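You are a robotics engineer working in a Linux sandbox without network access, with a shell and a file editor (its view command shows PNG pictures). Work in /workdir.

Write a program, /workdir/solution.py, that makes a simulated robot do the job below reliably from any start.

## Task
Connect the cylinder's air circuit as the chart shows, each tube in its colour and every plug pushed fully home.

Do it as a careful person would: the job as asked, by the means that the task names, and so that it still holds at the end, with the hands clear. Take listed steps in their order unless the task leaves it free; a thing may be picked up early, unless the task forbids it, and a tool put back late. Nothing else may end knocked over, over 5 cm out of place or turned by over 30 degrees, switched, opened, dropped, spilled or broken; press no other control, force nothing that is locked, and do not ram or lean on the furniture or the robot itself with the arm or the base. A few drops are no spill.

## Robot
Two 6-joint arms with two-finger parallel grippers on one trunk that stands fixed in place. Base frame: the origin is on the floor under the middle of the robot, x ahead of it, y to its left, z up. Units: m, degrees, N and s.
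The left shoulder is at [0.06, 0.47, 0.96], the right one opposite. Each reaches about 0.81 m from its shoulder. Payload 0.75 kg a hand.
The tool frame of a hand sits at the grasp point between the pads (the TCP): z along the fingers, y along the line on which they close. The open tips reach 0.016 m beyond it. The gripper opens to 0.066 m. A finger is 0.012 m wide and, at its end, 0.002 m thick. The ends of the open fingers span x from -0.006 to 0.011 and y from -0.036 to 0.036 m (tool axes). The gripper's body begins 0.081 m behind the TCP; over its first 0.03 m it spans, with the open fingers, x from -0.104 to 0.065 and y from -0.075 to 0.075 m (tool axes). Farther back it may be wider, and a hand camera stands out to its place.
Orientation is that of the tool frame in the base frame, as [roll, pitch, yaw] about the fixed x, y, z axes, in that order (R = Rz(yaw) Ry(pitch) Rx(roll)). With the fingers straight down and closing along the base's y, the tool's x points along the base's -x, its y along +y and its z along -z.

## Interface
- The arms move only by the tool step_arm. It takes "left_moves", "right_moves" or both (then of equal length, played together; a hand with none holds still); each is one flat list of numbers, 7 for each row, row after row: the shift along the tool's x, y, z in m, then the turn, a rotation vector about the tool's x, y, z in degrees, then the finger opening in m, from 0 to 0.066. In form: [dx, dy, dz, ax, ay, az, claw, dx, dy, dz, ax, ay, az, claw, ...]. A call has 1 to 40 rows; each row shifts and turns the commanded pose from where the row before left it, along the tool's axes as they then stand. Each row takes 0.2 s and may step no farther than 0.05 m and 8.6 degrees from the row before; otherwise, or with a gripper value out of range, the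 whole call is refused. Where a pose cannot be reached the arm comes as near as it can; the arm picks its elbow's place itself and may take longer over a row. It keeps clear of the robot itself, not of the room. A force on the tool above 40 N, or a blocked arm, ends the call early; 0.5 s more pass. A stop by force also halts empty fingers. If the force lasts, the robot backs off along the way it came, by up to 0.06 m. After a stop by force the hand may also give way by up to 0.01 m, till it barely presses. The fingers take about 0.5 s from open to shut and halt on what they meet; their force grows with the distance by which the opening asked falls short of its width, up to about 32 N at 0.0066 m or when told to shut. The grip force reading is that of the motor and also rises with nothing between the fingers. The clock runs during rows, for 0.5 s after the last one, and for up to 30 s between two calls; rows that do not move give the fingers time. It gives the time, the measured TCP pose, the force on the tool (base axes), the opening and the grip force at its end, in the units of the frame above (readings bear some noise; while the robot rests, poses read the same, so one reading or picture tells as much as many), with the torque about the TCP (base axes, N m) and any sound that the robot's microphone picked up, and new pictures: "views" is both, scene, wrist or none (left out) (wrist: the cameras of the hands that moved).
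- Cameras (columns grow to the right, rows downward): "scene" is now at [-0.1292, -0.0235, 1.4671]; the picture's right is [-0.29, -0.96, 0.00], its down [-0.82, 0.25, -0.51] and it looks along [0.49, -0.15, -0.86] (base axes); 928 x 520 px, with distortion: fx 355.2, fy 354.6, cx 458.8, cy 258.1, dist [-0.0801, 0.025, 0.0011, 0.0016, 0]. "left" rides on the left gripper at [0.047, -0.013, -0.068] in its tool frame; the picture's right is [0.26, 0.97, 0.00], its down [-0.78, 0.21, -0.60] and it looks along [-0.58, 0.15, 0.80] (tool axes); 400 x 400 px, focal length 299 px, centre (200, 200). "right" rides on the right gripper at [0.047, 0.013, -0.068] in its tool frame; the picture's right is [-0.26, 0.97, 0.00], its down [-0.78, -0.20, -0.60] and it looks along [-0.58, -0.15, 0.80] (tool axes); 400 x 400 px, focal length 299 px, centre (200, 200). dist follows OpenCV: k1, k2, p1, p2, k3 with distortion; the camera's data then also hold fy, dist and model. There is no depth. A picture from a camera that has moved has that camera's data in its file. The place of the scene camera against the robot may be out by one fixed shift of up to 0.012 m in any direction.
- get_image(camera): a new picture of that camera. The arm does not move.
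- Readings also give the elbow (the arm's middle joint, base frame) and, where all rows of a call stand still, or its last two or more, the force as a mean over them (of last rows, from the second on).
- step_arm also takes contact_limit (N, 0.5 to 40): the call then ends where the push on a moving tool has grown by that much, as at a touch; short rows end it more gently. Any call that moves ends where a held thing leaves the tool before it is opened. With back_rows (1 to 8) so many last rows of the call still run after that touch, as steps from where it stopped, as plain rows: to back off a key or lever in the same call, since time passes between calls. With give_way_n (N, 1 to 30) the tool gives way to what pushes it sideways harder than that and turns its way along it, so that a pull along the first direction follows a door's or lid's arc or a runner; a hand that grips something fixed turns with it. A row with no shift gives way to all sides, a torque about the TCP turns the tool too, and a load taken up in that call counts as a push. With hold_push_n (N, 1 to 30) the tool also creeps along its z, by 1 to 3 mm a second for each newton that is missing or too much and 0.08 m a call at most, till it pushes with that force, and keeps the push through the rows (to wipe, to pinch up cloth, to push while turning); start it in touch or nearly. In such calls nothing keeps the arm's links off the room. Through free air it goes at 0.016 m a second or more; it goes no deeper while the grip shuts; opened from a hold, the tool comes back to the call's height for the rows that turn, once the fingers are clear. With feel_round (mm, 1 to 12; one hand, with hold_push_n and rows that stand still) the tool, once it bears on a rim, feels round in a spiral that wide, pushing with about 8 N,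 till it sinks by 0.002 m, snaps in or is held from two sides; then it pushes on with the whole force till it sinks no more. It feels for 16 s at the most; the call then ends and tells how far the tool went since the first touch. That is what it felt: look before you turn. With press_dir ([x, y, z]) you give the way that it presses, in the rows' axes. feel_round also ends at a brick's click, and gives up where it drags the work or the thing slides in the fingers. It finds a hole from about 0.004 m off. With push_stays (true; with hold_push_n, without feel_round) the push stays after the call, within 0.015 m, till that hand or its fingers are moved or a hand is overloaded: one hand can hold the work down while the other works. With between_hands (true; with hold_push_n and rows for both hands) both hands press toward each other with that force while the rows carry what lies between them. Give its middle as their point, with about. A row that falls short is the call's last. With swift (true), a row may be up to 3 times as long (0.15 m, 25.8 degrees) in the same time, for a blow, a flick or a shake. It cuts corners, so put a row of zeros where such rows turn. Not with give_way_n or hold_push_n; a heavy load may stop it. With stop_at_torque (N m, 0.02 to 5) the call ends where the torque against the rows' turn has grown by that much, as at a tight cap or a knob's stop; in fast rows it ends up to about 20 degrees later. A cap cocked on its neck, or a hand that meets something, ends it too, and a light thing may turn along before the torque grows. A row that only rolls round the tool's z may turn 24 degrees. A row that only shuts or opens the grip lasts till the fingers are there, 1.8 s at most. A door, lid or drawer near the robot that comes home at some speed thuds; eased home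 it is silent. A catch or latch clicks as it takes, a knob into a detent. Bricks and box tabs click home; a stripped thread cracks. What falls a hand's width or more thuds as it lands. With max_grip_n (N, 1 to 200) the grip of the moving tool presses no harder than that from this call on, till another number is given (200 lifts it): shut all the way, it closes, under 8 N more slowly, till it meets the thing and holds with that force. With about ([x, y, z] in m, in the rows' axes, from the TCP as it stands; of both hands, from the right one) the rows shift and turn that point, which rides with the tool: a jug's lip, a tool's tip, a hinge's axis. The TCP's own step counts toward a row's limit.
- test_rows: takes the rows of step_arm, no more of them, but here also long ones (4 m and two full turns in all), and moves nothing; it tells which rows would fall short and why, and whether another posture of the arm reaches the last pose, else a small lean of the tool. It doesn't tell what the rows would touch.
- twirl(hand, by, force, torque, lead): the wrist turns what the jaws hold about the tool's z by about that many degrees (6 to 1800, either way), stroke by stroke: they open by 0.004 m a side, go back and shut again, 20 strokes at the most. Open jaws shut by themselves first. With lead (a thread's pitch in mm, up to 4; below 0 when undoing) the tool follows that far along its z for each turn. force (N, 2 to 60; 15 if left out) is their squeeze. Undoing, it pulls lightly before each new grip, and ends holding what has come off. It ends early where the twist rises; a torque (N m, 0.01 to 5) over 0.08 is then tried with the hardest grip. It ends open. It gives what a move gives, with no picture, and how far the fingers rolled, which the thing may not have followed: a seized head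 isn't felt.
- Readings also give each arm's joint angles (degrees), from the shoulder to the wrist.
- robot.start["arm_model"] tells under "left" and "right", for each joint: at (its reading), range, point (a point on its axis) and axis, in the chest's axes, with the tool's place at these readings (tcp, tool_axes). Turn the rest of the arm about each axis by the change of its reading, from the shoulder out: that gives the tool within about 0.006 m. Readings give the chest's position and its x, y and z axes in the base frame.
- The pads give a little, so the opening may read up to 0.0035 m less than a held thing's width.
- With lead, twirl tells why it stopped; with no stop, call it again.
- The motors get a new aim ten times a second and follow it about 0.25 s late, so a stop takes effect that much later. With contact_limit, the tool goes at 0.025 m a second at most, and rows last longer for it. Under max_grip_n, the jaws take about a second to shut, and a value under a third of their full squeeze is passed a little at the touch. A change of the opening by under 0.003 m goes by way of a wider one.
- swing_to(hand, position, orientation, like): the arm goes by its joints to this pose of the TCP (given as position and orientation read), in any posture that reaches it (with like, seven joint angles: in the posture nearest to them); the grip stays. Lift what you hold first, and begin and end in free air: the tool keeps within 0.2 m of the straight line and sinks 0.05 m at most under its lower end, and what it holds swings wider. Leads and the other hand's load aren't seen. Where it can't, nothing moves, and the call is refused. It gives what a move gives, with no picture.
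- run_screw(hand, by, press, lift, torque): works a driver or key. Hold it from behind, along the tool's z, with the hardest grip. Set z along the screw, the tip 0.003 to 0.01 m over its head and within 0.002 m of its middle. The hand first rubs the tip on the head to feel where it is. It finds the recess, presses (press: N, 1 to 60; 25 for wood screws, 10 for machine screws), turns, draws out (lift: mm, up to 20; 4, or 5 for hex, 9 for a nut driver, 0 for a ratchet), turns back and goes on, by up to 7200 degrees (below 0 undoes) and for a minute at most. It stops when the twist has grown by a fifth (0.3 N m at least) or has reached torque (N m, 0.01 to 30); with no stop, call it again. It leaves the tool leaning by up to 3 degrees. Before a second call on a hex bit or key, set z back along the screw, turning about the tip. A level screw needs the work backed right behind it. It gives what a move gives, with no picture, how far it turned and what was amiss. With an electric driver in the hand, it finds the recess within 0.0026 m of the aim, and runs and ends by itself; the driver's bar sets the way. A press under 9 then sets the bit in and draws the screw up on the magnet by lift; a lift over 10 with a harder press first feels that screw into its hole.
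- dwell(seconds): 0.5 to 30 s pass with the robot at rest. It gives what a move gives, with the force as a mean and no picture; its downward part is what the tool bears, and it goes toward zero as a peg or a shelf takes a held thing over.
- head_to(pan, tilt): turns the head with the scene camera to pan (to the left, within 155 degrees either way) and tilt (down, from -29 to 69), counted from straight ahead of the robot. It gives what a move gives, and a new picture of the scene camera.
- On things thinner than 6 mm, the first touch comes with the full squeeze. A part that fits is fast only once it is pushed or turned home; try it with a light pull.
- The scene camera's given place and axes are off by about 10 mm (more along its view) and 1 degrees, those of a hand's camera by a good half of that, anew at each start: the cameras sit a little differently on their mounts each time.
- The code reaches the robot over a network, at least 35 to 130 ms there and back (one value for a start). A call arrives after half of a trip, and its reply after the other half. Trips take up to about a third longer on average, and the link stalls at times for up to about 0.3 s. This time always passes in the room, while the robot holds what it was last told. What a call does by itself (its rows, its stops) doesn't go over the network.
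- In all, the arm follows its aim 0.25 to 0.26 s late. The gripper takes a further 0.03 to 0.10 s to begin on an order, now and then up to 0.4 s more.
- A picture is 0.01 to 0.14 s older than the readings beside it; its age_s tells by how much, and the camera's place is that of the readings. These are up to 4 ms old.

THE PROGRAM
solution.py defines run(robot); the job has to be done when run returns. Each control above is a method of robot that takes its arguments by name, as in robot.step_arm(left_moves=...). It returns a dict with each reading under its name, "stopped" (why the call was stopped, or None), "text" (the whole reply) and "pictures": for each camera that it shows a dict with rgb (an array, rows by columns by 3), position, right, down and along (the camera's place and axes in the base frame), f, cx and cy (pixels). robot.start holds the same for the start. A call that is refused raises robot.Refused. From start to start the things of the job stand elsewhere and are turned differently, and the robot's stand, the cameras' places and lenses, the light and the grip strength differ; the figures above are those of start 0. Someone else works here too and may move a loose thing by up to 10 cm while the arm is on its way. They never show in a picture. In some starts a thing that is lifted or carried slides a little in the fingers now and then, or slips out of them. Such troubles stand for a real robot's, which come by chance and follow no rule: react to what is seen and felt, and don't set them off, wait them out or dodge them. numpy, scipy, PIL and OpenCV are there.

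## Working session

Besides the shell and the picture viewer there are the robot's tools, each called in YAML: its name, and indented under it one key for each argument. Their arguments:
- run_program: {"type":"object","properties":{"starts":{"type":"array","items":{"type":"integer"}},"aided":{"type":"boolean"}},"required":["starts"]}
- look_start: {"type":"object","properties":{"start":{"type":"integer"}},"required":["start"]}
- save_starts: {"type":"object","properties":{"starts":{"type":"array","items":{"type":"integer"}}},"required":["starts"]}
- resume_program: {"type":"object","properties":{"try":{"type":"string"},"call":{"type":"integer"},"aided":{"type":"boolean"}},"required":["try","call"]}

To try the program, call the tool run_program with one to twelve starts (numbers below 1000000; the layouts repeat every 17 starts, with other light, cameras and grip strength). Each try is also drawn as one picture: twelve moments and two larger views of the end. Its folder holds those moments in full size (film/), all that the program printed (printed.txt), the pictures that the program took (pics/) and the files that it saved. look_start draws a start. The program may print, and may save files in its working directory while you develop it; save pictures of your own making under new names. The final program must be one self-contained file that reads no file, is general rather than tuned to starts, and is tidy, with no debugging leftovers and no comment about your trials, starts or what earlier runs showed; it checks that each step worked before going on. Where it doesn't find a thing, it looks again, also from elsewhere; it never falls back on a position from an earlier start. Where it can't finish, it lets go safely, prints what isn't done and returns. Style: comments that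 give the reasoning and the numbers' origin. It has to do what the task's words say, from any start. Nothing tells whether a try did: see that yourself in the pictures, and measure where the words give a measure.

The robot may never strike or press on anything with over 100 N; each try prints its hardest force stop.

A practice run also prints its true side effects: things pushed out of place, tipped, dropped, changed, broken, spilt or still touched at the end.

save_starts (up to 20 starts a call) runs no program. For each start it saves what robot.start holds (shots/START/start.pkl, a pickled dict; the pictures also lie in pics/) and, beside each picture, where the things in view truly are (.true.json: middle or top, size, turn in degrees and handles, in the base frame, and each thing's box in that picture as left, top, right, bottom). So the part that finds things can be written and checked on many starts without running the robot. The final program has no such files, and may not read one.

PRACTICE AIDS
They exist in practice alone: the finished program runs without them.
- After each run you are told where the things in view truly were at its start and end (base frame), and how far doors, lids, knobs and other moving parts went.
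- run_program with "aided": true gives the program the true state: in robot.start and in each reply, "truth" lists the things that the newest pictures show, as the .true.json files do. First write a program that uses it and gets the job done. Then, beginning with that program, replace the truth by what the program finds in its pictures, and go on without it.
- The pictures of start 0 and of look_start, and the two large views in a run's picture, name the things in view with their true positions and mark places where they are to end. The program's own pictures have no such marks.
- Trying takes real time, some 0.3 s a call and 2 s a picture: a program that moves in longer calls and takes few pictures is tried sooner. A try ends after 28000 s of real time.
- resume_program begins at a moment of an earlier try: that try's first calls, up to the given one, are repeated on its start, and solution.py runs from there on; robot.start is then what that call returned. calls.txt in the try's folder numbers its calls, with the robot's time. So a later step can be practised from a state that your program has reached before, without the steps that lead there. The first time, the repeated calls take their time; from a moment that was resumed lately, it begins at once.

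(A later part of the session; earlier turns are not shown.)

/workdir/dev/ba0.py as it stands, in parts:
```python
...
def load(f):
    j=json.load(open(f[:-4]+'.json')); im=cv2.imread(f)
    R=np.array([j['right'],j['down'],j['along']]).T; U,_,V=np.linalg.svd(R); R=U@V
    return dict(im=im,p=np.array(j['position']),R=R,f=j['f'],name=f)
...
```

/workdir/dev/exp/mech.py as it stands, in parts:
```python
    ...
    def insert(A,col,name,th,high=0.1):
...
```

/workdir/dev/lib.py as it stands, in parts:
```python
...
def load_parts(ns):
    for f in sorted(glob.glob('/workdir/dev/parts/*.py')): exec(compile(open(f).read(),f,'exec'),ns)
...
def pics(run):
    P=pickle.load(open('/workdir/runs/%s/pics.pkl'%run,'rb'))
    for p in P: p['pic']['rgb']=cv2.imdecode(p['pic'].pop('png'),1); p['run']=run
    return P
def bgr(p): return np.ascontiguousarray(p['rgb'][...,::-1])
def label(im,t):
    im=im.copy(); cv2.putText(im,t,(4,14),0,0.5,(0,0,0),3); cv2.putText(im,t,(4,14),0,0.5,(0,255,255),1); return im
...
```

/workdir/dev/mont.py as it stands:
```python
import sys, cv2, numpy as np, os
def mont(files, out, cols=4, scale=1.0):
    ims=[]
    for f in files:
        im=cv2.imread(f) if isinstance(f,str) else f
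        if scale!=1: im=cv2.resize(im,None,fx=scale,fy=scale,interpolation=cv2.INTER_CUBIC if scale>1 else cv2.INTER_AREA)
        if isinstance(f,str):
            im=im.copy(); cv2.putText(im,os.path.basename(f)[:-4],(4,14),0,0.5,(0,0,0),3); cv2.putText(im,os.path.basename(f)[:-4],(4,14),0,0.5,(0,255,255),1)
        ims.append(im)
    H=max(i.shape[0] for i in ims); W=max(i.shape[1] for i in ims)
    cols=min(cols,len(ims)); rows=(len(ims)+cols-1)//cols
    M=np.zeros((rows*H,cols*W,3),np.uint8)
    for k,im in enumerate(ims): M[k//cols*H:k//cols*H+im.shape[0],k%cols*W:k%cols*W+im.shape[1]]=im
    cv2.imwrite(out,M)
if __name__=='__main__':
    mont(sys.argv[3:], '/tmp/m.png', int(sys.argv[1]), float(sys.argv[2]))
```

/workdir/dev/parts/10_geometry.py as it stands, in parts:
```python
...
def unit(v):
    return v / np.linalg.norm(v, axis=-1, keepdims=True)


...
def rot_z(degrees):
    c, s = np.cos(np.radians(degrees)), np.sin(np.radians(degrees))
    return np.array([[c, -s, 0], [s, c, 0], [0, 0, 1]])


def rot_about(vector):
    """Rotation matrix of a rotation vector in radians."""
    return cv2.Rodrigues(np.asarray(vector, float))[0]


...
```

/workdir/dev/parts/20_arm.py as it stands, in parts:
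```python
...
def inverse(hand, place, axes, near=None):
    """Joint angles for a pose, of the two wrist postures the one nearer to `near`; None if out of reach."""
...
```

View /tmp/m.png

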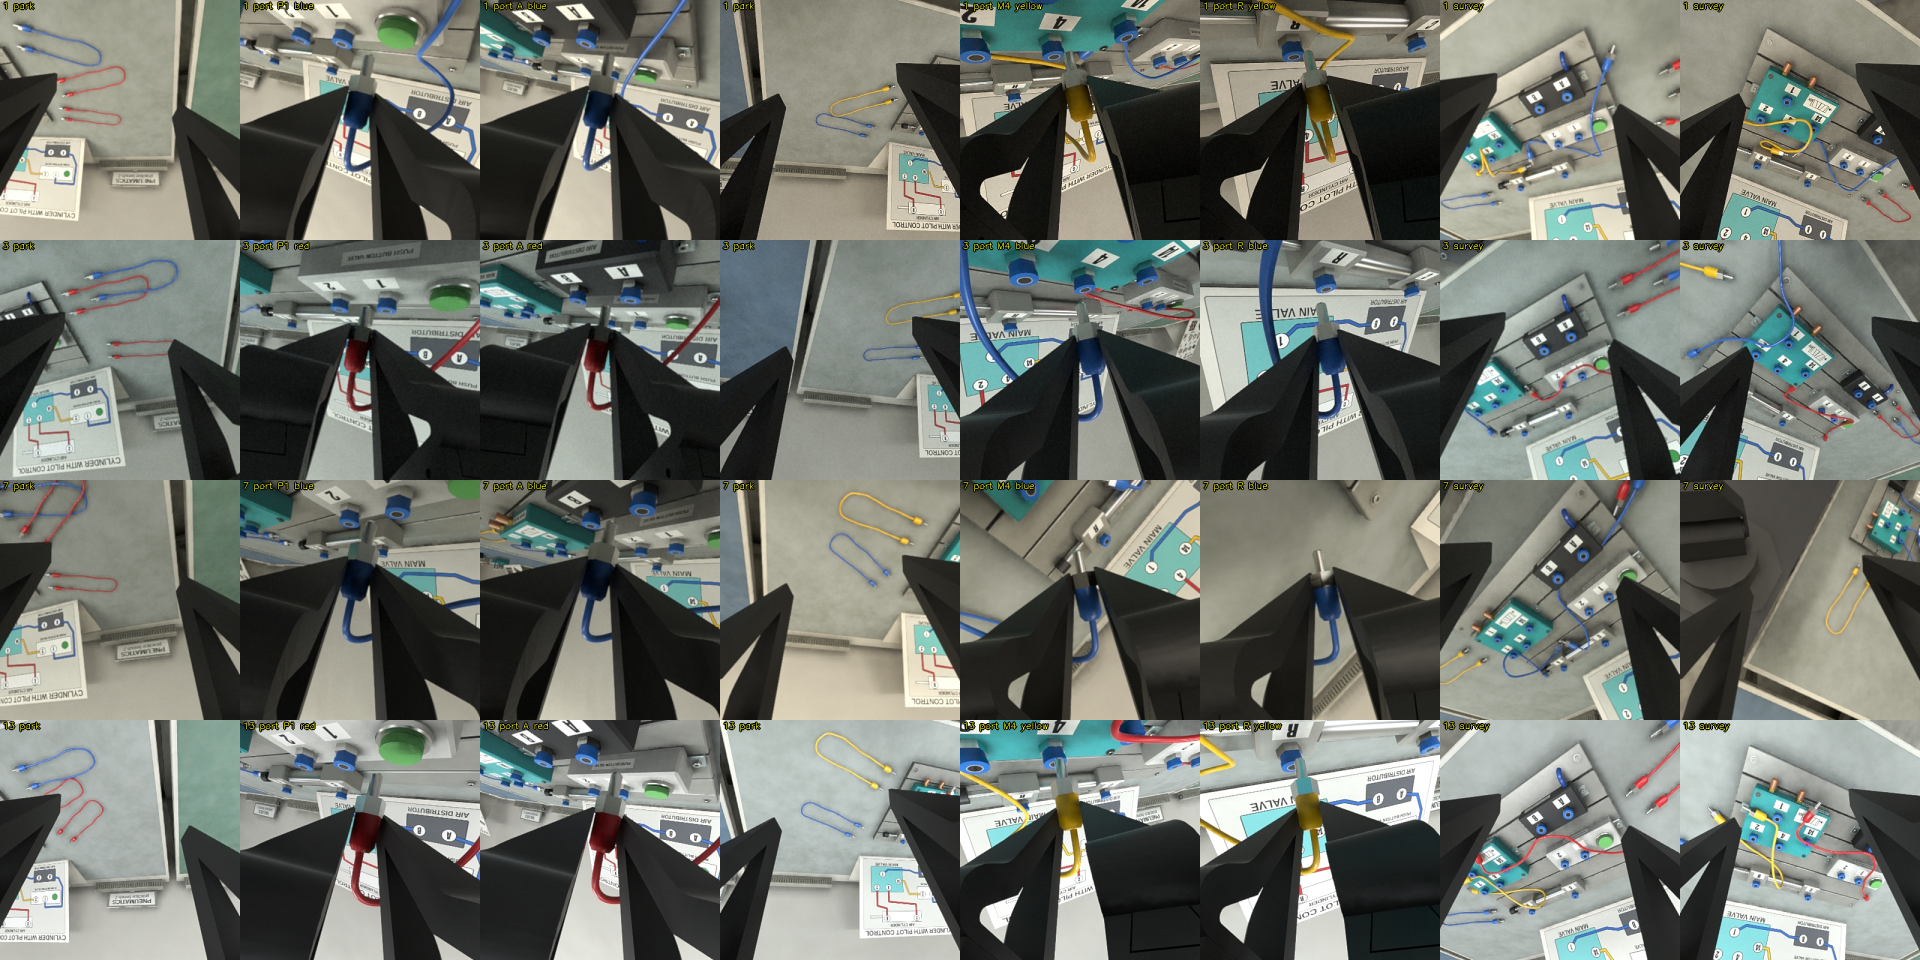

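View /tmp/m2.png

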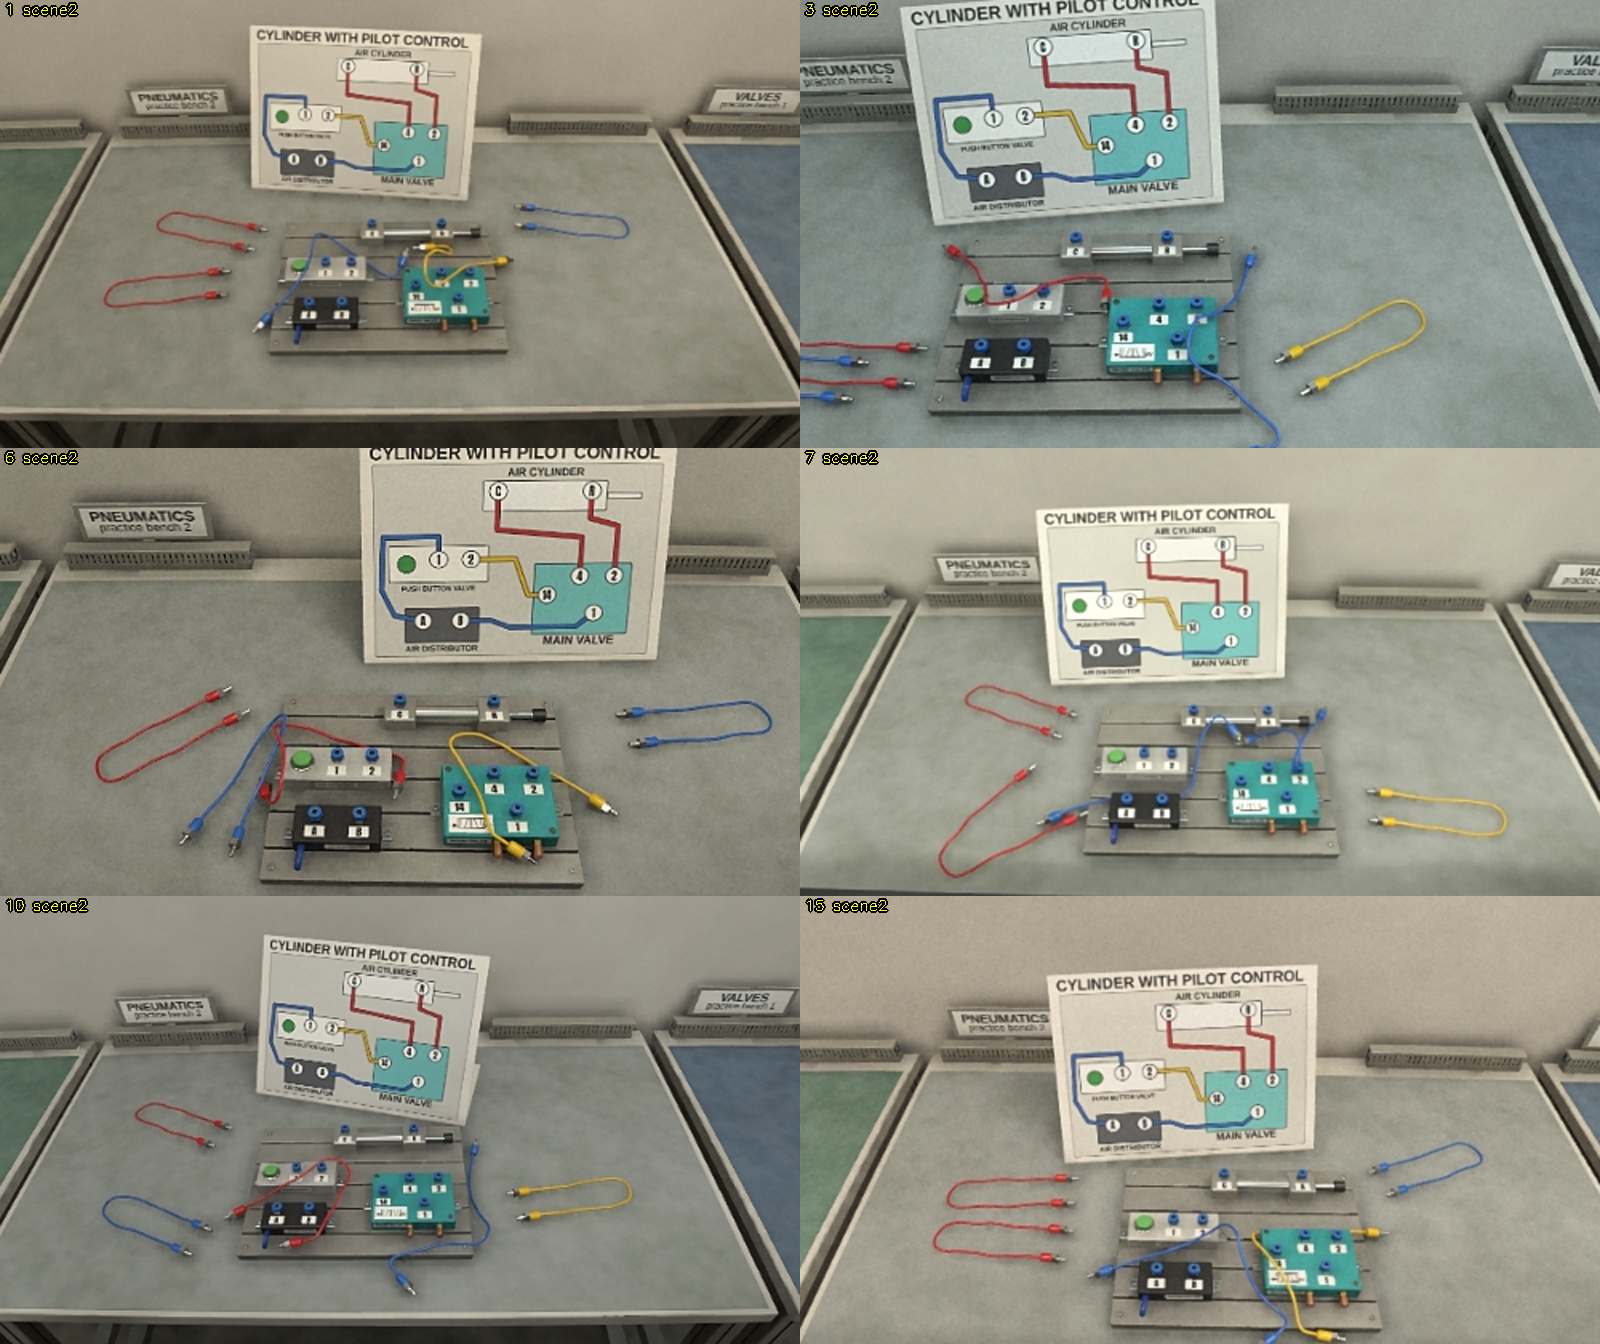

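```bash
cd /workdir/dev; python3 - <<'EOF'
import sys; sys.path.insert(0,'/workdir/dev')
from lib import *
for n,name,kw,r in pickle.load(open('/workdir/runs/015_start7/log.pkl','rb')):
    if n>=60 and 'right_moves' in kw: print(n,len(kw['right_moves'])//7,r['t'],r['right_position'],r['right_orientation'],r['right_joint angles'],[l for l in r['text'].split('\n') if not l.startswith(('left','right','chest','head','t:','stops'))])
EOF
```

```text
60 1 75.8 [0.4874, -0.3021, 0.7628] [-179.9, -38.4, 60.6] [9.2, 33.8, 0.0, 115.1, 81.5, 29.5, 55.3] []
61 1 76.7 [0.4887, -0.3025, 0.7626] [179.9, -38.5, 60.4] [9.2, 33.9, 0.0, 115.0, 82.1, 29.2, 55.0] []
62 1 77.4 [0.4875, -0.3031, 0.7622] [-179.9, -38.3, 60.5] [9.1, 33.9, 0.0, 115.1, 81.4, 29.4, 55.4] []
63 1 78.2 [0.487, -0.3038, 0.7544] [-179.5, -38.2, 59.9] [9.1, 35.1, 0.0, 114.9, 83.0, 29.2, 53.8] []
64 1 79.2 [0.4889, -0.3037, 0.7542] [180.0, -38.4, 60.3] [9.1, 35.3, 0.0, 114.7, 83.6, 29.2, 53.0] []
65 4 80.6 [0.4874, -0.3057, 0.8036] [-179.4, -38.6, 59.8] [8.6, 27.2, 0.0, 115.8, 71.6, 31.3, 66.8] []
67 4 82.1 [0.4877, -0.303, 0.8716] [-179.7, -38.9, 60.2] [8.9, 17.7, 0.0, 114.3, 57.1, 36.0, 84.3] []
68 4 83.5 [0.432, -0.3027, 0.9341] [179.8, -39.1, 60.5] [10.6, 1.5, 0.0, 122.9, 49.6, 39.2, 95.1] []
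69 20 87.3 [0.4272, -0.303, 0.9318] [147.2, 36.5, 157.6] [24.2, -5.6, 0.0, 136.7, 22.2, 1.5, 13.5] []
70 10 89.3 [0.3853, -0.2281, 0.9344] [137.7, 24.8, 151.5] [36.5, -5.6, 0.0, 136.4, 7.8, 1.4, 47.5] []
71 16 93.1 [0.3643, -0.184, 0.9139] [136.6, 24.1, 154.6] [44.3, -0.3, 0.0, 135.7, 31.1, -4.4, 27.9] []
73 14 96.8 [0.3774, -0.2016, 0.9285] [138.2, 23.7, 155.3] [39.8, -2.9, 0.0, 134.2, 27.3, 2.1, 28.4] []
74 14 100.5 [0.4276, -0.2087, 0.9121] [138.2, 23.7, 153.5] [33.5, 5.2, 0.0, 127.9, 88.9, 4.3, -36.3] []
75 23 105.5 [0.4142, -0.1995, 0.8865] [141.2, 19.7, 150.4] [37.3, 8.1, 0.0, 127.8, 13.3, 1.4, 46.6] []
77 15 109.2 [0.4231, -0.221, 0.8964] [142.4, 18.9, 151.1] [32.8, 6.0, 0.0, 127.4, 34.9, 6.5, 21.8] []
78 14 112.6 [0.4814, -0.2769, 0.8289] [146.5, 16.4, 145.9] [21.8, 19.7, 0.0, 121.5, 70.1, 7.0, -16.9] []
79 20 117.4 [0.5011, -0.2784, 0.8111] [147.3, 17.7, 140.9] [22.8, 24.4, 0.0, 117.9, 59.2, 2.0, -2.0] []
81 18 121.7 [0.5169, -0.3063, 0.8336] [147.1, 18.1, 140.5] [18.0, 21.7, 0.0, 116.6, 39.8, 6.4, 13.9] []
82 22 126.7 [0.5697, -0.1304, 0.9715] [130.8, 27.0, 151.4] [31.4, 24.2, 0.0, 89.7, 30.6, 13.9, 21.1] []
83 20 131.5 [0.5118, -0.0935, 0.9299] [133.1, 23.6, 156.3] [37.7, 24.0, 0.0, 97.1, 38.8, 10.1, 15.6] []
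85 16 135.5 [0.5207, -0.1136, 0.9361] [134.9, 22.0, 157.3] [34.6, 23.0, 0.0, 96.2, 37.3, 15.5, 15.9] []
86 19 140.1 [0.3971, -0.1306, 1.0098] [131.1, 25.5, 158.0] [44.1, -2.0, 0.0, 118.4, 15.2, 10.4, 40.7] []
87 1 141.1 [0.397, -0.1305, 1.01] [131.1, 25.7, 158.0] [44.1, -2.0, 0.0, 118.5, 14.8, 10.2, 41.0] ['heard: thud']
88 22 146.1 [0.4291, -0.1821, 1.0675] [131.1, 25.1, 158.0] [32.9, -7.2, 0.0, 112.4, 29.0, 25.1, 22.5] []
89 23 151.3 [0.1983, -0.5296, 1.0819] [149.0, -23.4, 159.9] [-47.1, -21.4, 0.0, 115.6, 20.3, 118.6, -16.0] []
94 23 159.5 [0.185, -0.5211, 1.0983] [148.1, -34.8, 147.5] [-52.0, -21.6, 0.0, 116.1, 24.3, 125.3, -2.4] []
96 24 160.4 [0.1847, -0.521, 1.0982] [148.1, -34.9, 147.4] [-52.1, -21.6, 0.0, 116.2, 24.3, 125.3, -2.3] []
```

```bash
cd /workdir/dev; python3 - <<'EOF'
import sys; sys.path.insert(0,'/workdir/dev')
from lib import *; load_parts(globals())
L=pickle.load(open('/workdir/runs/015_start7/log.pkl','rb'))
for n,name,kw,r in L:
    if n in (69,): print(r['text']); rows=np.array(kw['right_moves']).reshape(-1,7); print(rows)
    if n==68: r0=r
p=np.array(r0['right_position']); R=Rotation.from_euler('xyz',r0['right_orientation'],degrees=True).as_matrix(); q=np.delete(r0['right_joint angles'],2)
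for row in rows:
    p=p+R@row[:3]; R=R@rot_about(np.radians(row[3:6])); q=inverse('right',p,R,q); print(q.round(1))
print(Rotation.from_matrix(R).as_euler('xyz',degrees=True))
EOF
sed -n 69,73p ../runs/015_start7/calls.txt
```

```text
t: 87.3
left_position: [0.2953, 0.5007, 1.1069]
left_orientation: [178.8, 11.5, 149.8]
left_force: [-0.2, 0.0, -0.3]
left_moment: [0.0, -0.01, -0.04]
left_finger_gap: 0.0658
left_grip_force: 0.0
left_joint angles: [-13.3, -28.6, 0.0, 108.8, 7.0, 90.6, -42.8]
left_elbow: [-0.029, 0.4492, 1.2519]
right_position: [0.4272, -0.303, 0.9318]
right_orientation: [147.2, 36.5, 157.6]
right_force: [4.2, 1.9, -1.1]
right_moment: [0.06, 0.1, -0.02]
right_finger_gap: 0.0136
right_grip_force: 27.5
right_joint angles: [24.2, -5.6, 0.0, 136.7, 22.2, 1.5, 13.5]
right_elbow: [0.0869, -0.4579, 1.2641]
right hand out of reach, approached as far as the arm can: row 16 (row 16: the arm can't take that pose from this posture; short by 0.001 m and 6.0 degrees)
right joints allow a turn about the tool's z of: [240.0, -230.0]
chest position: [0.0002, 0.0, 0.9599]
chest axes: [[1.0, 0.0, 0.0], [0.0, 1.0, 0.0], [0.0, 0.0, 1.0]]
head pan, tilt: [-0.1, 47.9]
stops so far: 1, the hardest at 61 N
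[[ 0.00e+00  1.00e-03  0.00e+00 -2.26e+00 -1.06e+00 -7.75e+00  0.00e+00]
 [-1.00e-04 -2.00e-04  0.00e+00 -1.78e+00 -1.15e+00 -7.75e+00  0.00e+00]
 [-0.00e+00 -2.00e-04  1.00e-04 -1.66e+00 -1.21e+00 -7.75e+00  0.00e+00]
 [-1.00e-04 -2.00e-04 -0.00e+00 -1.53e+00 -1.25e+00 -7.75e+00  0.00e+00]
 [ 1.00e-04 -3.00e-04  0.00e+00 -1.41e+00 -1.29e+00 -7.74e+00  0.00e+00]
 [ 0.00e+00 -3.00e-04  0.00e+00 -1.31e+00 -1.31e+00 -7.74e+00  0.00e+00]
 [ 1.00e-04 -2.00e-04  1.00e-04 -1.20e+00 -1.33e+00 -7.71e+00  0.00e+00]
 [ 1.00e-04 -3.00e-04 -0.00e+00 -1.10e+00 -1.34e+00 -7.70e+00  0.00e+00]
 [ 2.00e-04 -2.00e-04 -0.00e+00 -1.01e+00 -1.35e+00 -7.67e+00  0.00e+00]
 [ 2.00e-04 -2.00e-04 -0.00e+00 -9.30e-01 -1.36e+00 -7.65e+00  0.00e+00]
 [ 3.00e-04 -2.00e-04 -0.00e+00 -8.50e-01 -1.35e+00 -7.62e+00  0.00e+00]
 [ 3.00e-04 -2.00e-04 -0.00e+00 -7.80e-01 -1.36e+00 -7.57e+00  0.00e+00]
 [ 3.00e-04 -1.00e-04 -0.00e+00 -7.20e-01 -1.35e+00 -7.53e+00  0.00e+00]
 [ 3.00e-04 -1.00e-04 -0.00e+00 -6.50e-01 -1.35e+00 -7.49e+00  0.00e+00]
 [ 3.00e-04 -1.00e-04 -1.00e-04 -5.90e-01 -1.35e+00 -7.43e+00  0.00e+00]
 [ 4.00e-04 -0.00e+00 -0.00e+00 -5.30e-01 -1.35e+00 -7.37e+00  0.00e+00]
 [ 3.00e-04  0.00e+00 -1.00e-04 -4.80e-01 -1.35e+00 -7.30e+00  0.00e+00]
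 [ 4.00e-04  1.00e-04 -0.00e+00 -4.30e-01 -1.36e+00 -7.24e+00  0.00e+00]
 [ 5.90e-03 -2.70e-03  4.00e-03 -3.00e-02 -3.80e-01 -7.05e+00  0.00e+00]
 [ 2.00e-04  1.00e-04 -2.00e-04 -3.20e-01 -1.38e+00 -7.09e+00  0.00e+00]]
[ 11.8   0.5 123.6  47.2  36.3  90.2]
[ 13.   -0.2 124.3  45.   33.8  85.3]
[ 14.2  -0.9 125.   42.7  31.4  80.4]
[ 15.3  -1.6 125.8  40.5  28.9  75.4]
[ 16.4  -2.2 126.6  38.3  26.4  70.5]
[ 17.5  -2.7 127.5  36.1  23.9  65.4]
[ 18.5  -3.2 128.4  34.   21.4  60.3]
[ 19.4  -3.6 129.3  32.   19.   55.2]
[ 20.3  -4.  130.3  30.   16.5  50. ]
[ 21.1  -4.4 131.3  28.2  14.   44.6]
[ 21.8  -4.6 132.3  26.7  11.5  38.9]
[ 22.4  -4.9 133.3  25.6   9.   32.9]
[ 23.   -5.  134.3  25.5   6.5  25.7]
[ 23.5  -5.1 135.4  28.3   4.1  15.8]
[ 23.8  -5.2 136.4  45.5   1.7  -8.6]
[ 24.1  -5.2 137.4 -30.7  -1.4  60.4]
[ 24.3  -5.2 138.4  -6.8  -3.7  29.3]
[ 24.3  -5.1 139.3  -3.1  -6.2  18.4]
[ 24.1  -3.9 140.3  -2.9  -8.7  11.1]
[ 24.   -3.8 141.2  -4.  -11.1   4.9]
[ 177.87191041   53.65075465 -157.68881834]
69 87.3 s step_arm
70 89.3 s step_arm
71 93.1 s step_arm
72 93.2 s get_image
73 96.8 s step_arm
```

```bash
cd /workdir/dev; python3 - <<'EOF'
import sys; sys.path.insert(0,'/workdir/dev')
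from lib import *
ims=[]
for s in (0,1,3,10,13):
    P=pics('015_start%d'%s)
    for h in ('left','right'):
        for tag in ('held','port'):
            p=[p for p in P if p['cam']==h and p['tag'].startswith(tag)][0]
            ims.append(label(cv2.resize(bgr(p['pic'])[20:240,130:280],None,fx=2.4,fy=2.4,interpolation=cv2.INTER_CUBIC),'%d %s %s'%(s,h,p['tag'])))
mont(ims[:15],'/tmp/m.png',5,1)
EOF
```

```text
(no output)
```

View /tmp/m.png

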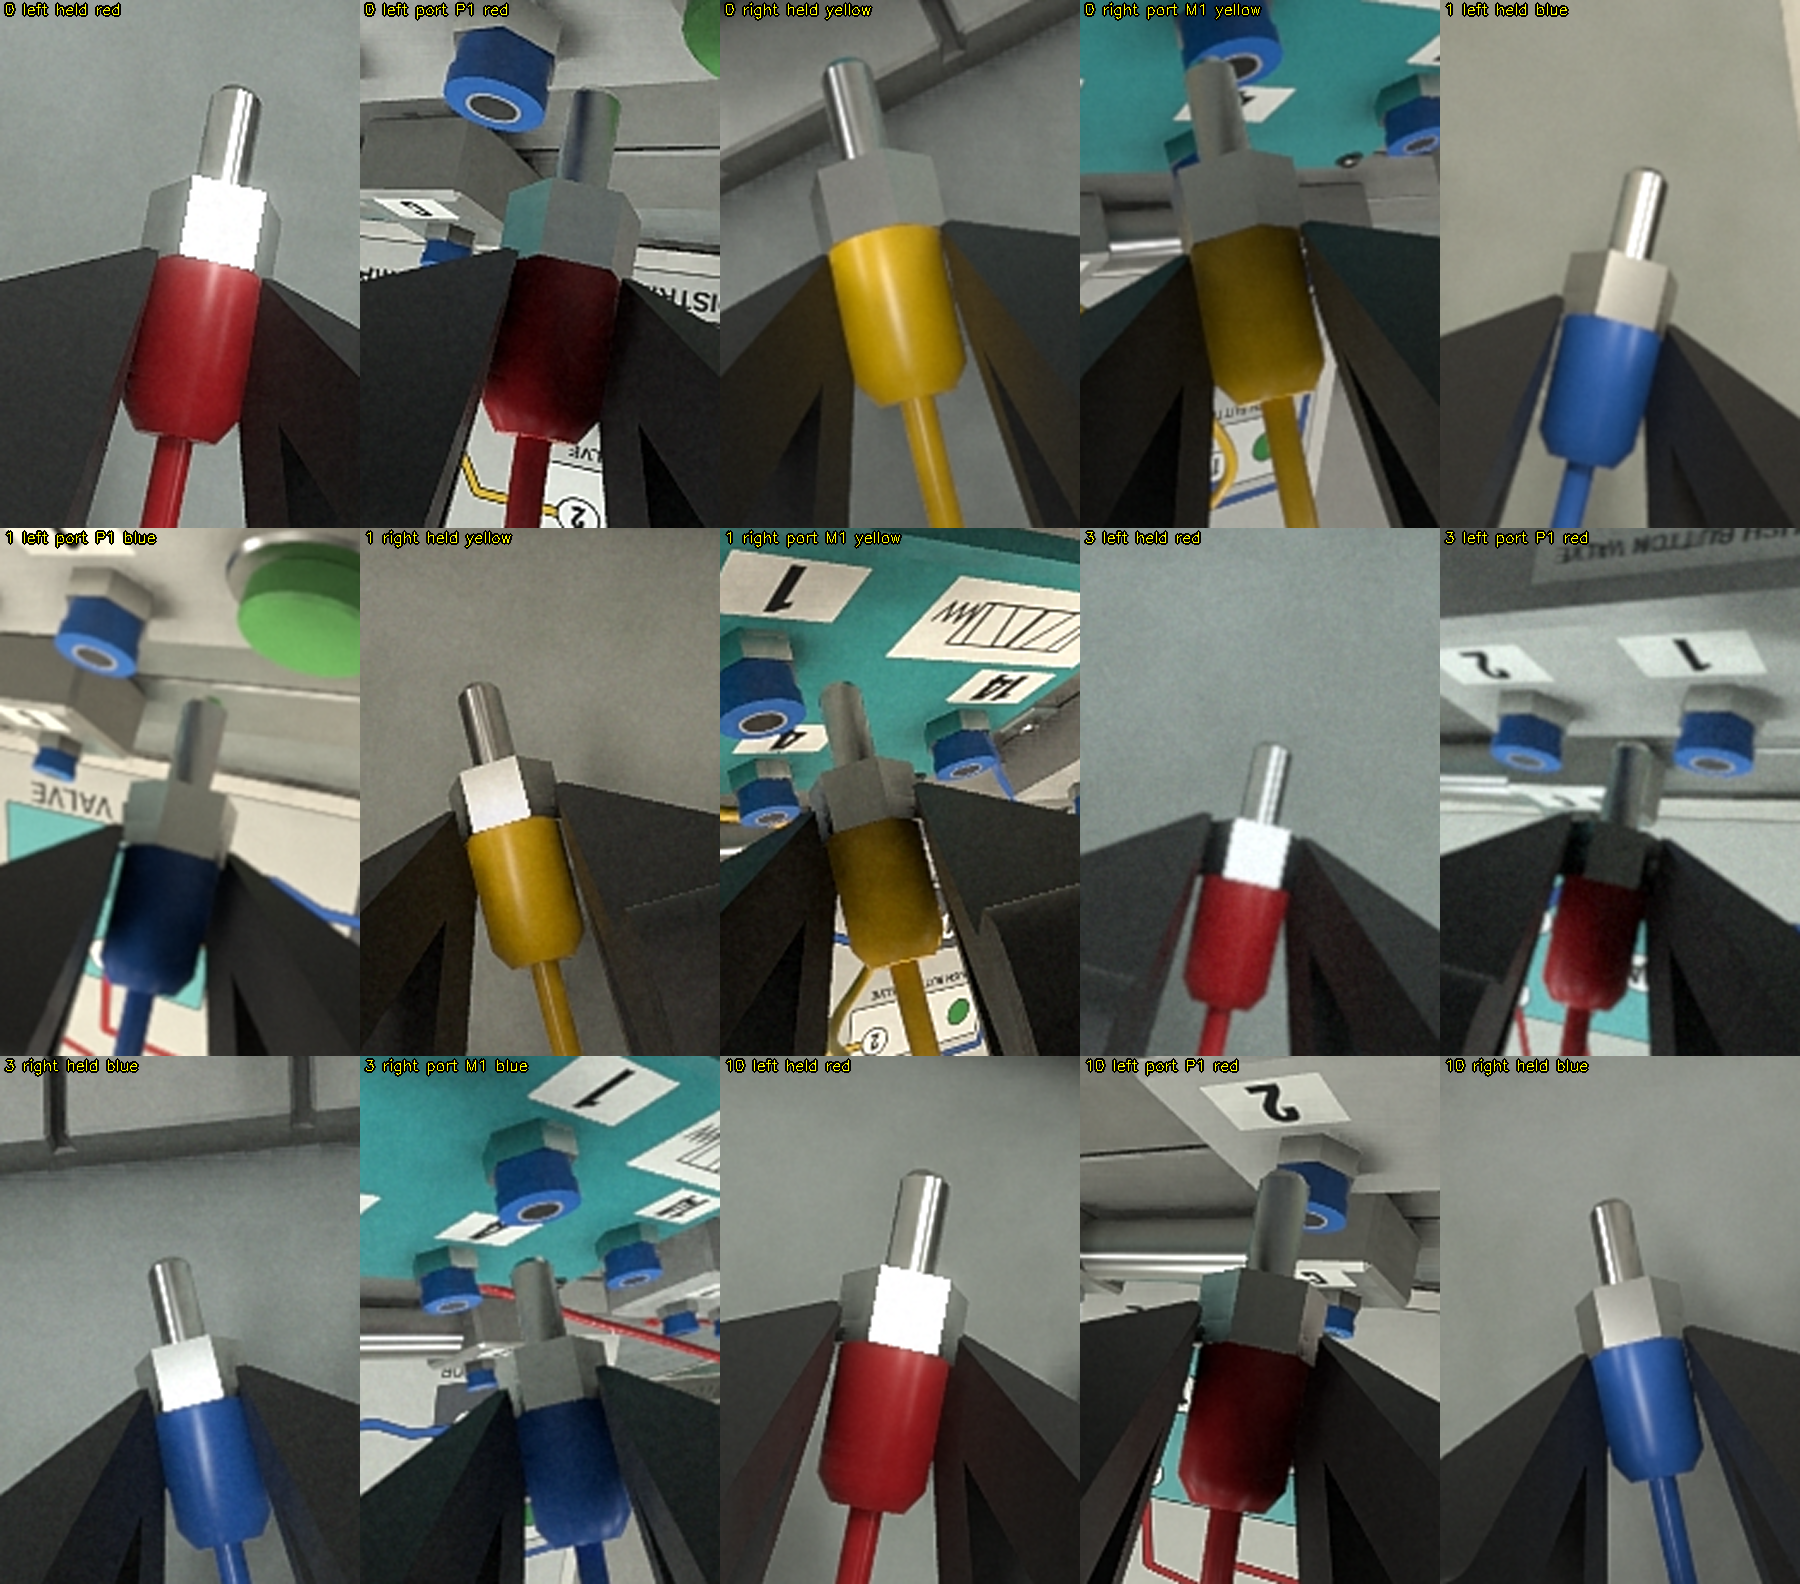

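```bash
cd /workdir/dev; python3 - <<'EOF'
import sys; sys.path.insert(0,'/workdir/dev')
from lib import *; load_parts(globals())
for s in (0,1,2,3,6,7,10,13,15,16):
    P=pics('015_start%d'%s)
    for h in ('left','right'):
        line='%2d %5s'%(s,h)
        for p in P:
            if p['cam']==h and p['tag'].split()[0] in('held','port'):
                e=p['place']+p['axes']@(np.array([0,0,0.009])+0.008*np.array([0.79,0,0.616]))
                c=[t for t in p['truth'] if t['name'].endswith('plug')]
                if not c: continue
                t=min(c,key=lambda t:np.linalg.norm(t['centre']-e)); d=t['centre']-e
                if np.linalg.norm(d)<0.04: line+=' %4s %s t%d'%(p['tag'].split()[1][:3],(d*1000).round().astype(int),t['tilt'])
        print(line)
EOF
```

```text
 0  left  red [ 4 -2  1] t89   P1 [ 8  7 -4] t4    A [ 9  7 -4] t4  M14 [ 8  5 -4] t4    C [ 7  5 -5] t4
 0 right  yel [3 0 0] t92   M1 [ 3 -2  1] t2   M4 [ 3 -1  0] t2    R [ 2 -2  0] t3    B [2 0 1] t2
 1  left  blu [ 4 -3  1] t91   P1 [3 3 0] t4    A [4 2 0] t4  M14 [4 2 0] t4    C [3 2 1] t4
 1 right  yel [-1 -1  0] t91   M1 [ 2  0 -3] t1   M4 [ 1  0 -4] t1    R [ 2  0 -4] t1    B [ 2 -1 -4] t1
 2  left  red [4 1 4] t92   P1 [5 6 0] t3    A [5 6 0] t3  M14 [4 5 1] t3    C [3 6 0] t3
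 2 right  yel [-10   2  -4] t92   M1 [-4  5  2] t21   M4 [-3  8  1] t19    R [-2 10  1] t17    B [-5  8  0] t18
 3  left  red [-4  2 -4] t91   P1 [-1 -9 -2] t3    A [-3 -9 -2] t1  M14 [-4 -7 -2] t3    C [-2 -8 -3] t3
 3 right  blu [ 2  0 -1] t90   M1 [5 4 6] t6   M4 [5 4 5] t6    R [6 2 5] t6    B [3 5 7] t6
 6  left  red [ 8  4 -1] t90   P1 [13  8 -3] t5    A [14  8 -3] t5  M14 [13  6 -3] t5    C [13  7 -3] t5
 6 right  yel [3 1 0] t93   M1 [ 2 -1 -3] t1   M4 [ 2 -1 -3] t2    R [ 2 -1 -3] t2    B [ 2  0 -3] t1
 7  left  blu [-6  0 -5] t89   P1 [-5 -7  1] t6    A [-7 -8  1] t6  M14 [-6 -7  1] t5    C [-4 -7  0] t6
 7 right  blu [-5  2 -2] t91   M1 [1 2 2] t42   M4 [0 1 1] t45    R [1 4 1] t45    B [ 1  4 -3] t47
10  left  red [-2  0 -1] t92   P1 [-4 -5  2] t1    A [-4 -5  2] t1  M14 [-5 -4  4] t1    C [-4 -4  3] t1
10 right  blu [3 1 3] t92   M1 [ 4 -5 -5] t3   M4 [ 5 -3 -4] t2    R [ 5 -3 -3] t2    B [ 5 -2 -4] t2
13  left  red [3 2 2] t92   P1 [0 1 1] t3    A [0 2 0] t3  M14 [-1  1  0] t3    C [-1  2  0] t3
13 right  yel [7 2 4] t91   M1 [ 2 -7 -6] t4   M4 [ 2 -7 -6] t4    R [ 0 -7 -6] t4    B [ 3 -6 -6] t4
15  left  blu [-2  2 -1] t89   P1 [ 3 -1 -2] t3    A [ 2 -1 -2] t4  M14 [ 2 -1 -2] t3    C [ 0 -3 -2] t3
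15 right  yel [5 2 0] t92   M1 [13 -6 -6] t1   M4 [13 -6 -6] t1    R [12 -6 -7] t0    B [14 -5 -6] t1
16  left  red [ 8 -4  1] t92
16 right  blu [1 0 0] t91   M1 [-3  6  5] t4   M4 [-2  5  6] t4    R [-1  4  6] t4    B [-3  5  6] t4
```

```bash
cd /workdir/dev; python3 - <<'EOF'
import sys; sys.path.insert(0,'/workdir/dev')
from lib import *; load_parts(globals())
ims=[]
for s,h in ((0,'left'),(13,'right')):
    P=pics('015_start%d'%s)
    for tag in ('look','hover'):
        p=[p for p in P if p['cam']==h and p['tag'].startswith(tag)][0]
        im=(255*(bgr(p['pic'])/255.)**0.6).astype(np.uint8)
        im=cv2.resize(im,None,fx=2.2,fy=2.2,interpolation=cv2.INTER_CUBIC)
        c=p['pic']; A=np.c_[c['right'],c['down'],c['along']]
        for sy in (-1,1):
            for x,z in ((-0.005,0.014),(0.005,0.014),(-0.03,-0.058),(0.03,-0.058)):
                X=(p['place']+p['axes']@[x,sy*p['gap']/2,z]-c['position'])@A; u=(X[:2]/X[2]*299+200)*2.2
                cv2.circle(im,tuple(u.astype(int)),3,(0,0,255),-1)
        ims.append(label(im,'%d %s %s %.4f'%(s,h,tag,p['gap'])))
mont(ims,'/tmp/m.png',2,1)
EOF
```

```text
(no output)
```

View /tmp/m.png

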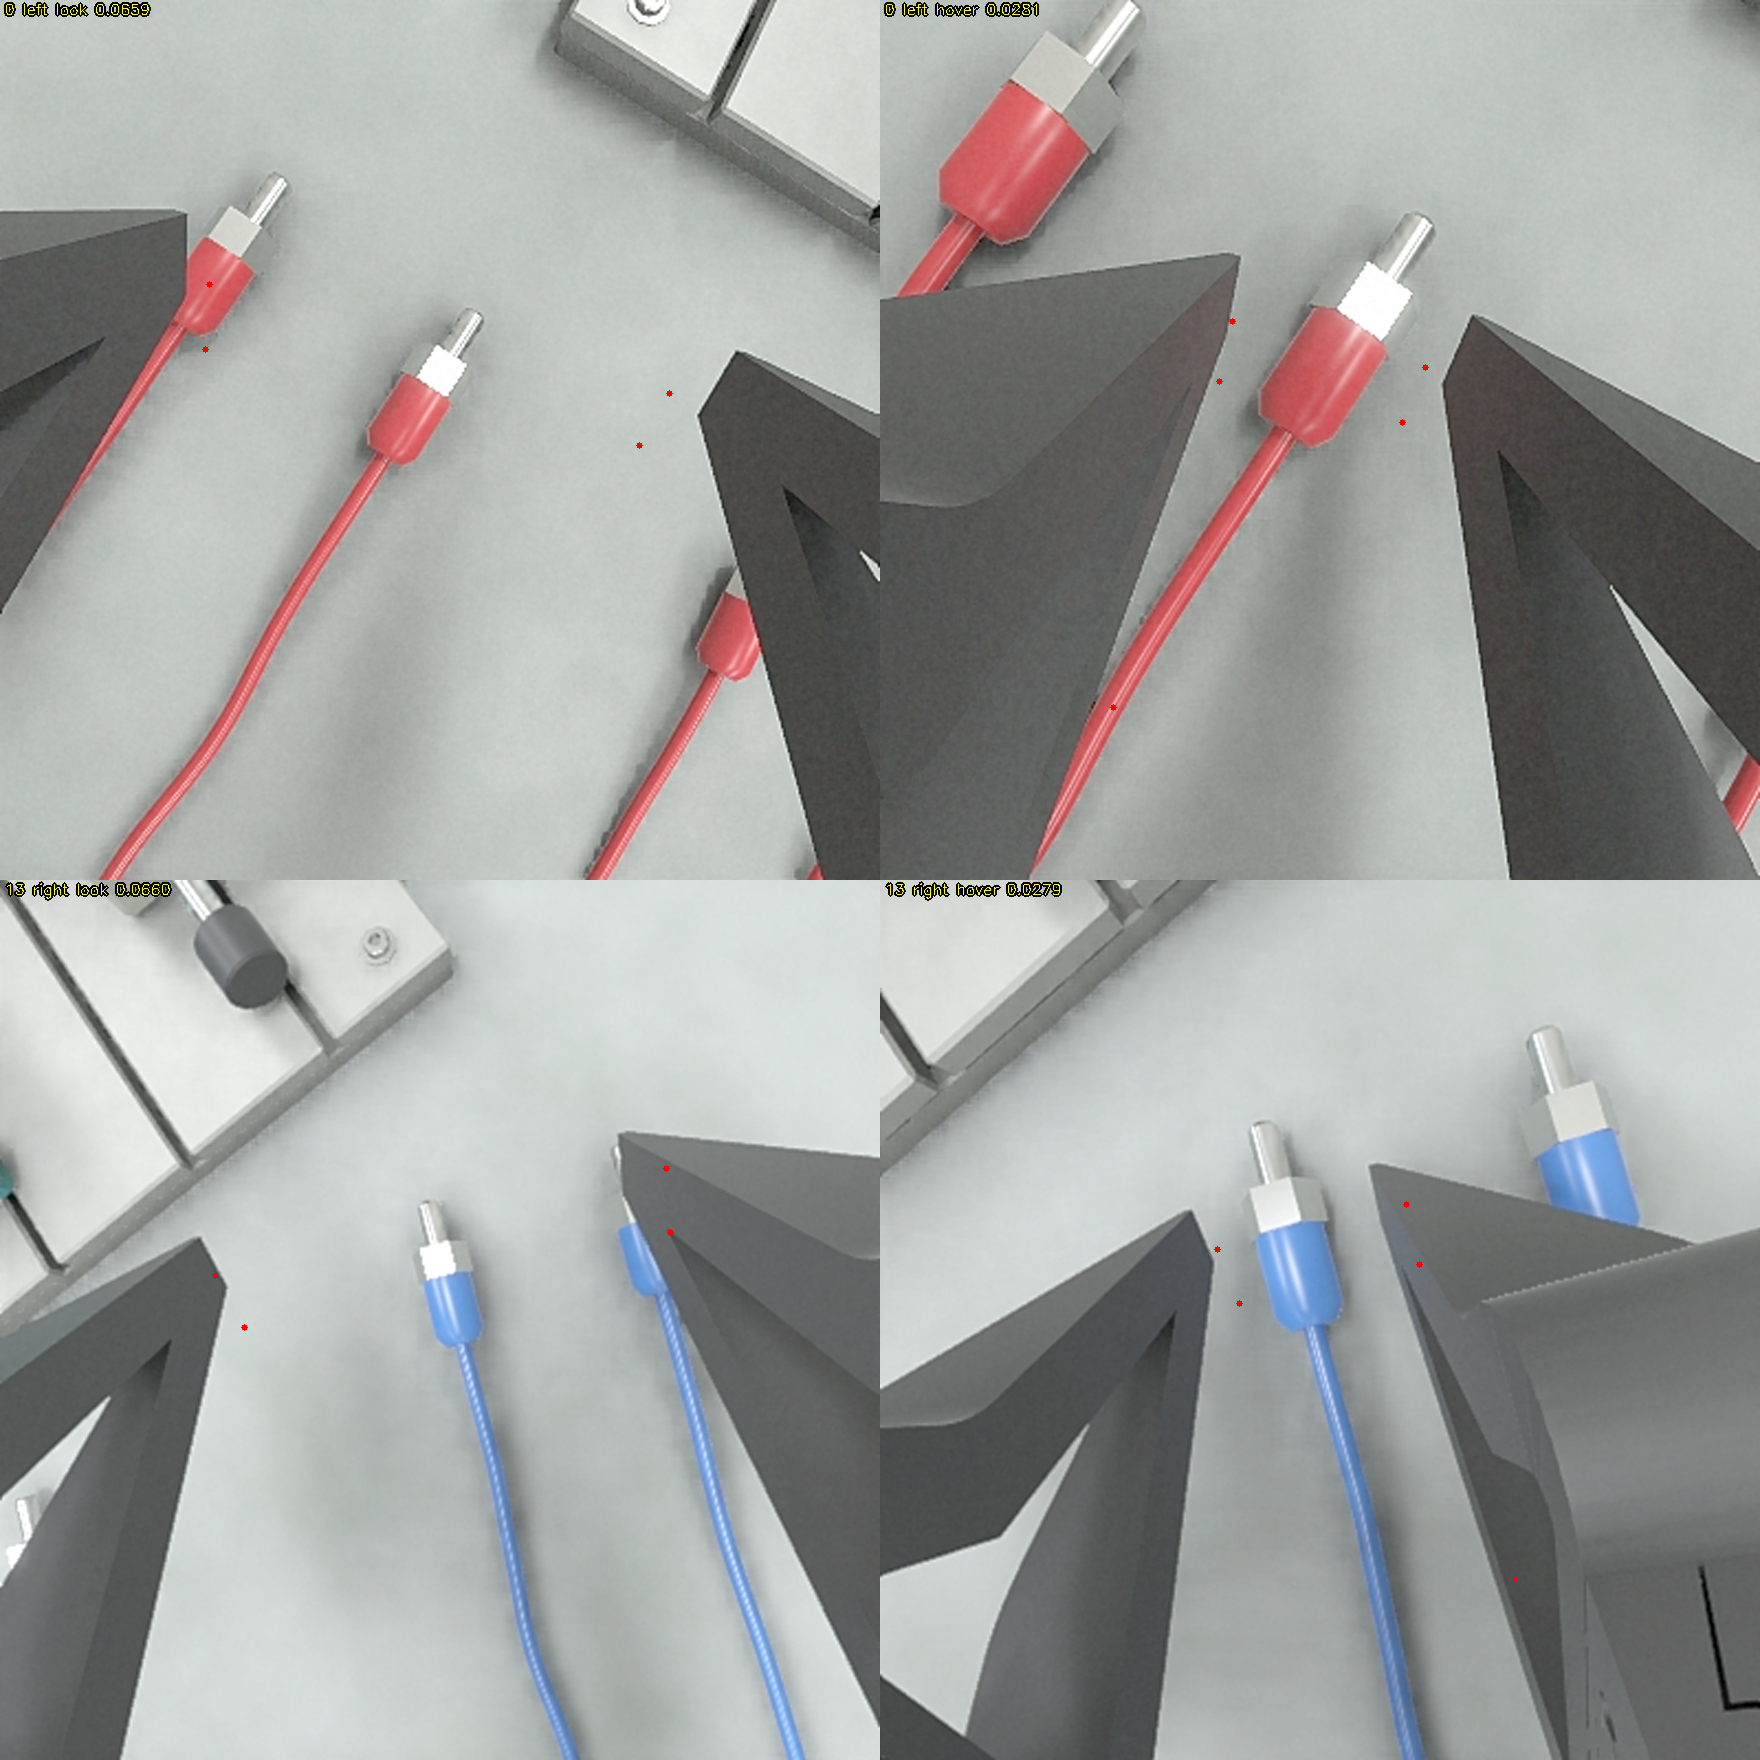

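```bash
cd /workdir/dev; cat > /tmp/tips.py <<'EOF'
import sys; sys.path.insert(0,'/workdir/dev')
from lib import *; load_parts(globals())
def corners(p):
    c=p['pic']; A=np.c_[c['right'],c['down'],c['along']]
    v=cv2.GaussianBlur(c['rgb'].max(2).astype(np.float32),(0,0),0.7)
    out=[]
    for sy in (-1,1):
        pr=lambda x:(lambda X:X[:2]/X[2]*299+199.5)((p['place']+p['axes']@x-c['position'])@A)
        u=pr([0.01,sy*p['gap']/2,0.014]); d=unit(unit(pr([0.01,0,0.014])-u)*0.6+unit(pr([0.011,0,0.014])-pr([0.01,0,0.014])))
        yy,xx=np.mgrid[:400,:400]; win=np.hypot(xx-u[0],yy-u[1])<48
        lo,hi=np.percentile(v[win],[8,70]); m=(v<(lo+hi)/2+5).astype(np.uint8)
        n,lab=cv2.connectedComponents(cv2.morphologyEx(m,cv2.MORPH_OPEN,np.ones((2,2)))); k=np.bincount(lab[win&(lab>0)]).argmax()
        pts=np.c_[xx[win&(lab==k)],yy[win&(lab==k)]]; s=pts@d; out.append(pts[s>s.max()-1].mean(0)+d*0.8)
    return out,A
res={}
for s in (0,1,2,3,6,7,10,13,15,16):
    P=pics('015_start%d'%s)
    for h in ('left','right'):
        obs=[]
        for p in P:
            if p['cam']==h and p['tag'] in('look','hover'):
                cs,A=corners(p); At=p['axes'].T@A; ct=(p['pic']['position']-p['place'])@p['axes']
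                obs+=[(sy,p['gap'],u) for sy,u in zip((-1,1),cs)]
        def f(x): 
            r=[]
            for sy,g,u in obs:
                X=(np.array([x[0],x[1]+sy*(g/2+x[3]),x[2]])-ct)@At@rot_z(x[4]); r+=list(X[:2]/X[2]*299+199.5-u)
            return np.array(r)
        o=least_squares(f,[0.01,0,0.014,0,0],loss='soft_l1',x_scale=[.001,.001,.001,.001,1]); print(s,h,(o.x[:4]*1000).round(1),o.x[4].round(2),np.abs(o.fun).max().round(1),np.median(np.abs(o.fun)).round(1)); res.setdefault(h,[]).append(o.x)
for h in res: print(h,np.mean(res[h],0)*1000,np.std(res[h],0)*1000)
EOF
python3 /tmp/tips.py
```

```text
0 left [18.5 -0.3  3.  -0.1] -0.02 0.5 0.2
0 right [ 25.8   4.2 -11.4  -6.6] -0.6 35.1 2.4
1 left [ 6.   0.8 16.3 -1.3] -0.79 33.5 1.1
1 right [10.3 -0.7 21.6 -0.7] 0.84 25.6 0.4
2 left [10.9  3.7 12.4 -0.2] 0.06 34.5 0.7
2 right [20.1  1.7 17.8  0.3] 0.47 10.1 0.4
3 left [ 2.3  1.7 26.7 -2.1] -0.19 10.6 1.5
3 right [ 7.1  3.6 10.3 -2.1] 0.51 42.4 1.2
6 left [ 8.7  3.3 25.5  0.1] 3.28 30.7 1.9
6 right [ 26.4   2.6 -21.3 -12.5] -9.76 40.7 2.7
7 left [12.3 -1.5 13.4 -0.6] 0.41 6.8 1.6
7 right [ 4.9  1.7 16.8 -1.3] 0.31 11.2 1.1
10 left [14.1 -1.8 12.4  0.1] -0.2 0.5 0.1
10 right [18.4  4.2 -1.6 -6.9] -0.52 19.5 2.7
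13 left [ 7.5  4.  16.3  0.7] 2.35 51.1 2.1
13 right [ 7.6 -4.  23.2  0. ] -0.05 42.5 0.4
15 left [ 8.9 -2.7 17.7 -0.5] -0.19 42.7 0.6
15 right [19.6  4.8 13.   0.3] 0.21 43.5 0.3
16 left [ 21.2  -4.5  -7.5 -10.2] -17.08 35.8 2.1
16 right [20.3  5.3 -6.6 -5.4] -0.47 18.4 1.9
left [ 1.10268394e+01  2.82729137e-01  1.36244856e+01 -1.41319700e+00
 -1.23868563e+03] [5.42436491e+00 2.74891688e+00 9.51158485e+00 3.02810139e+00
 5.41981778e+03]
right [  16.03266759    2.3351332     6.17787293   -3.4800277  -906.45982634] [7.49072793e+00 2.71468206e+00 1.45831876e+01 4.02503397e+00
 2.98826876e+03]
```

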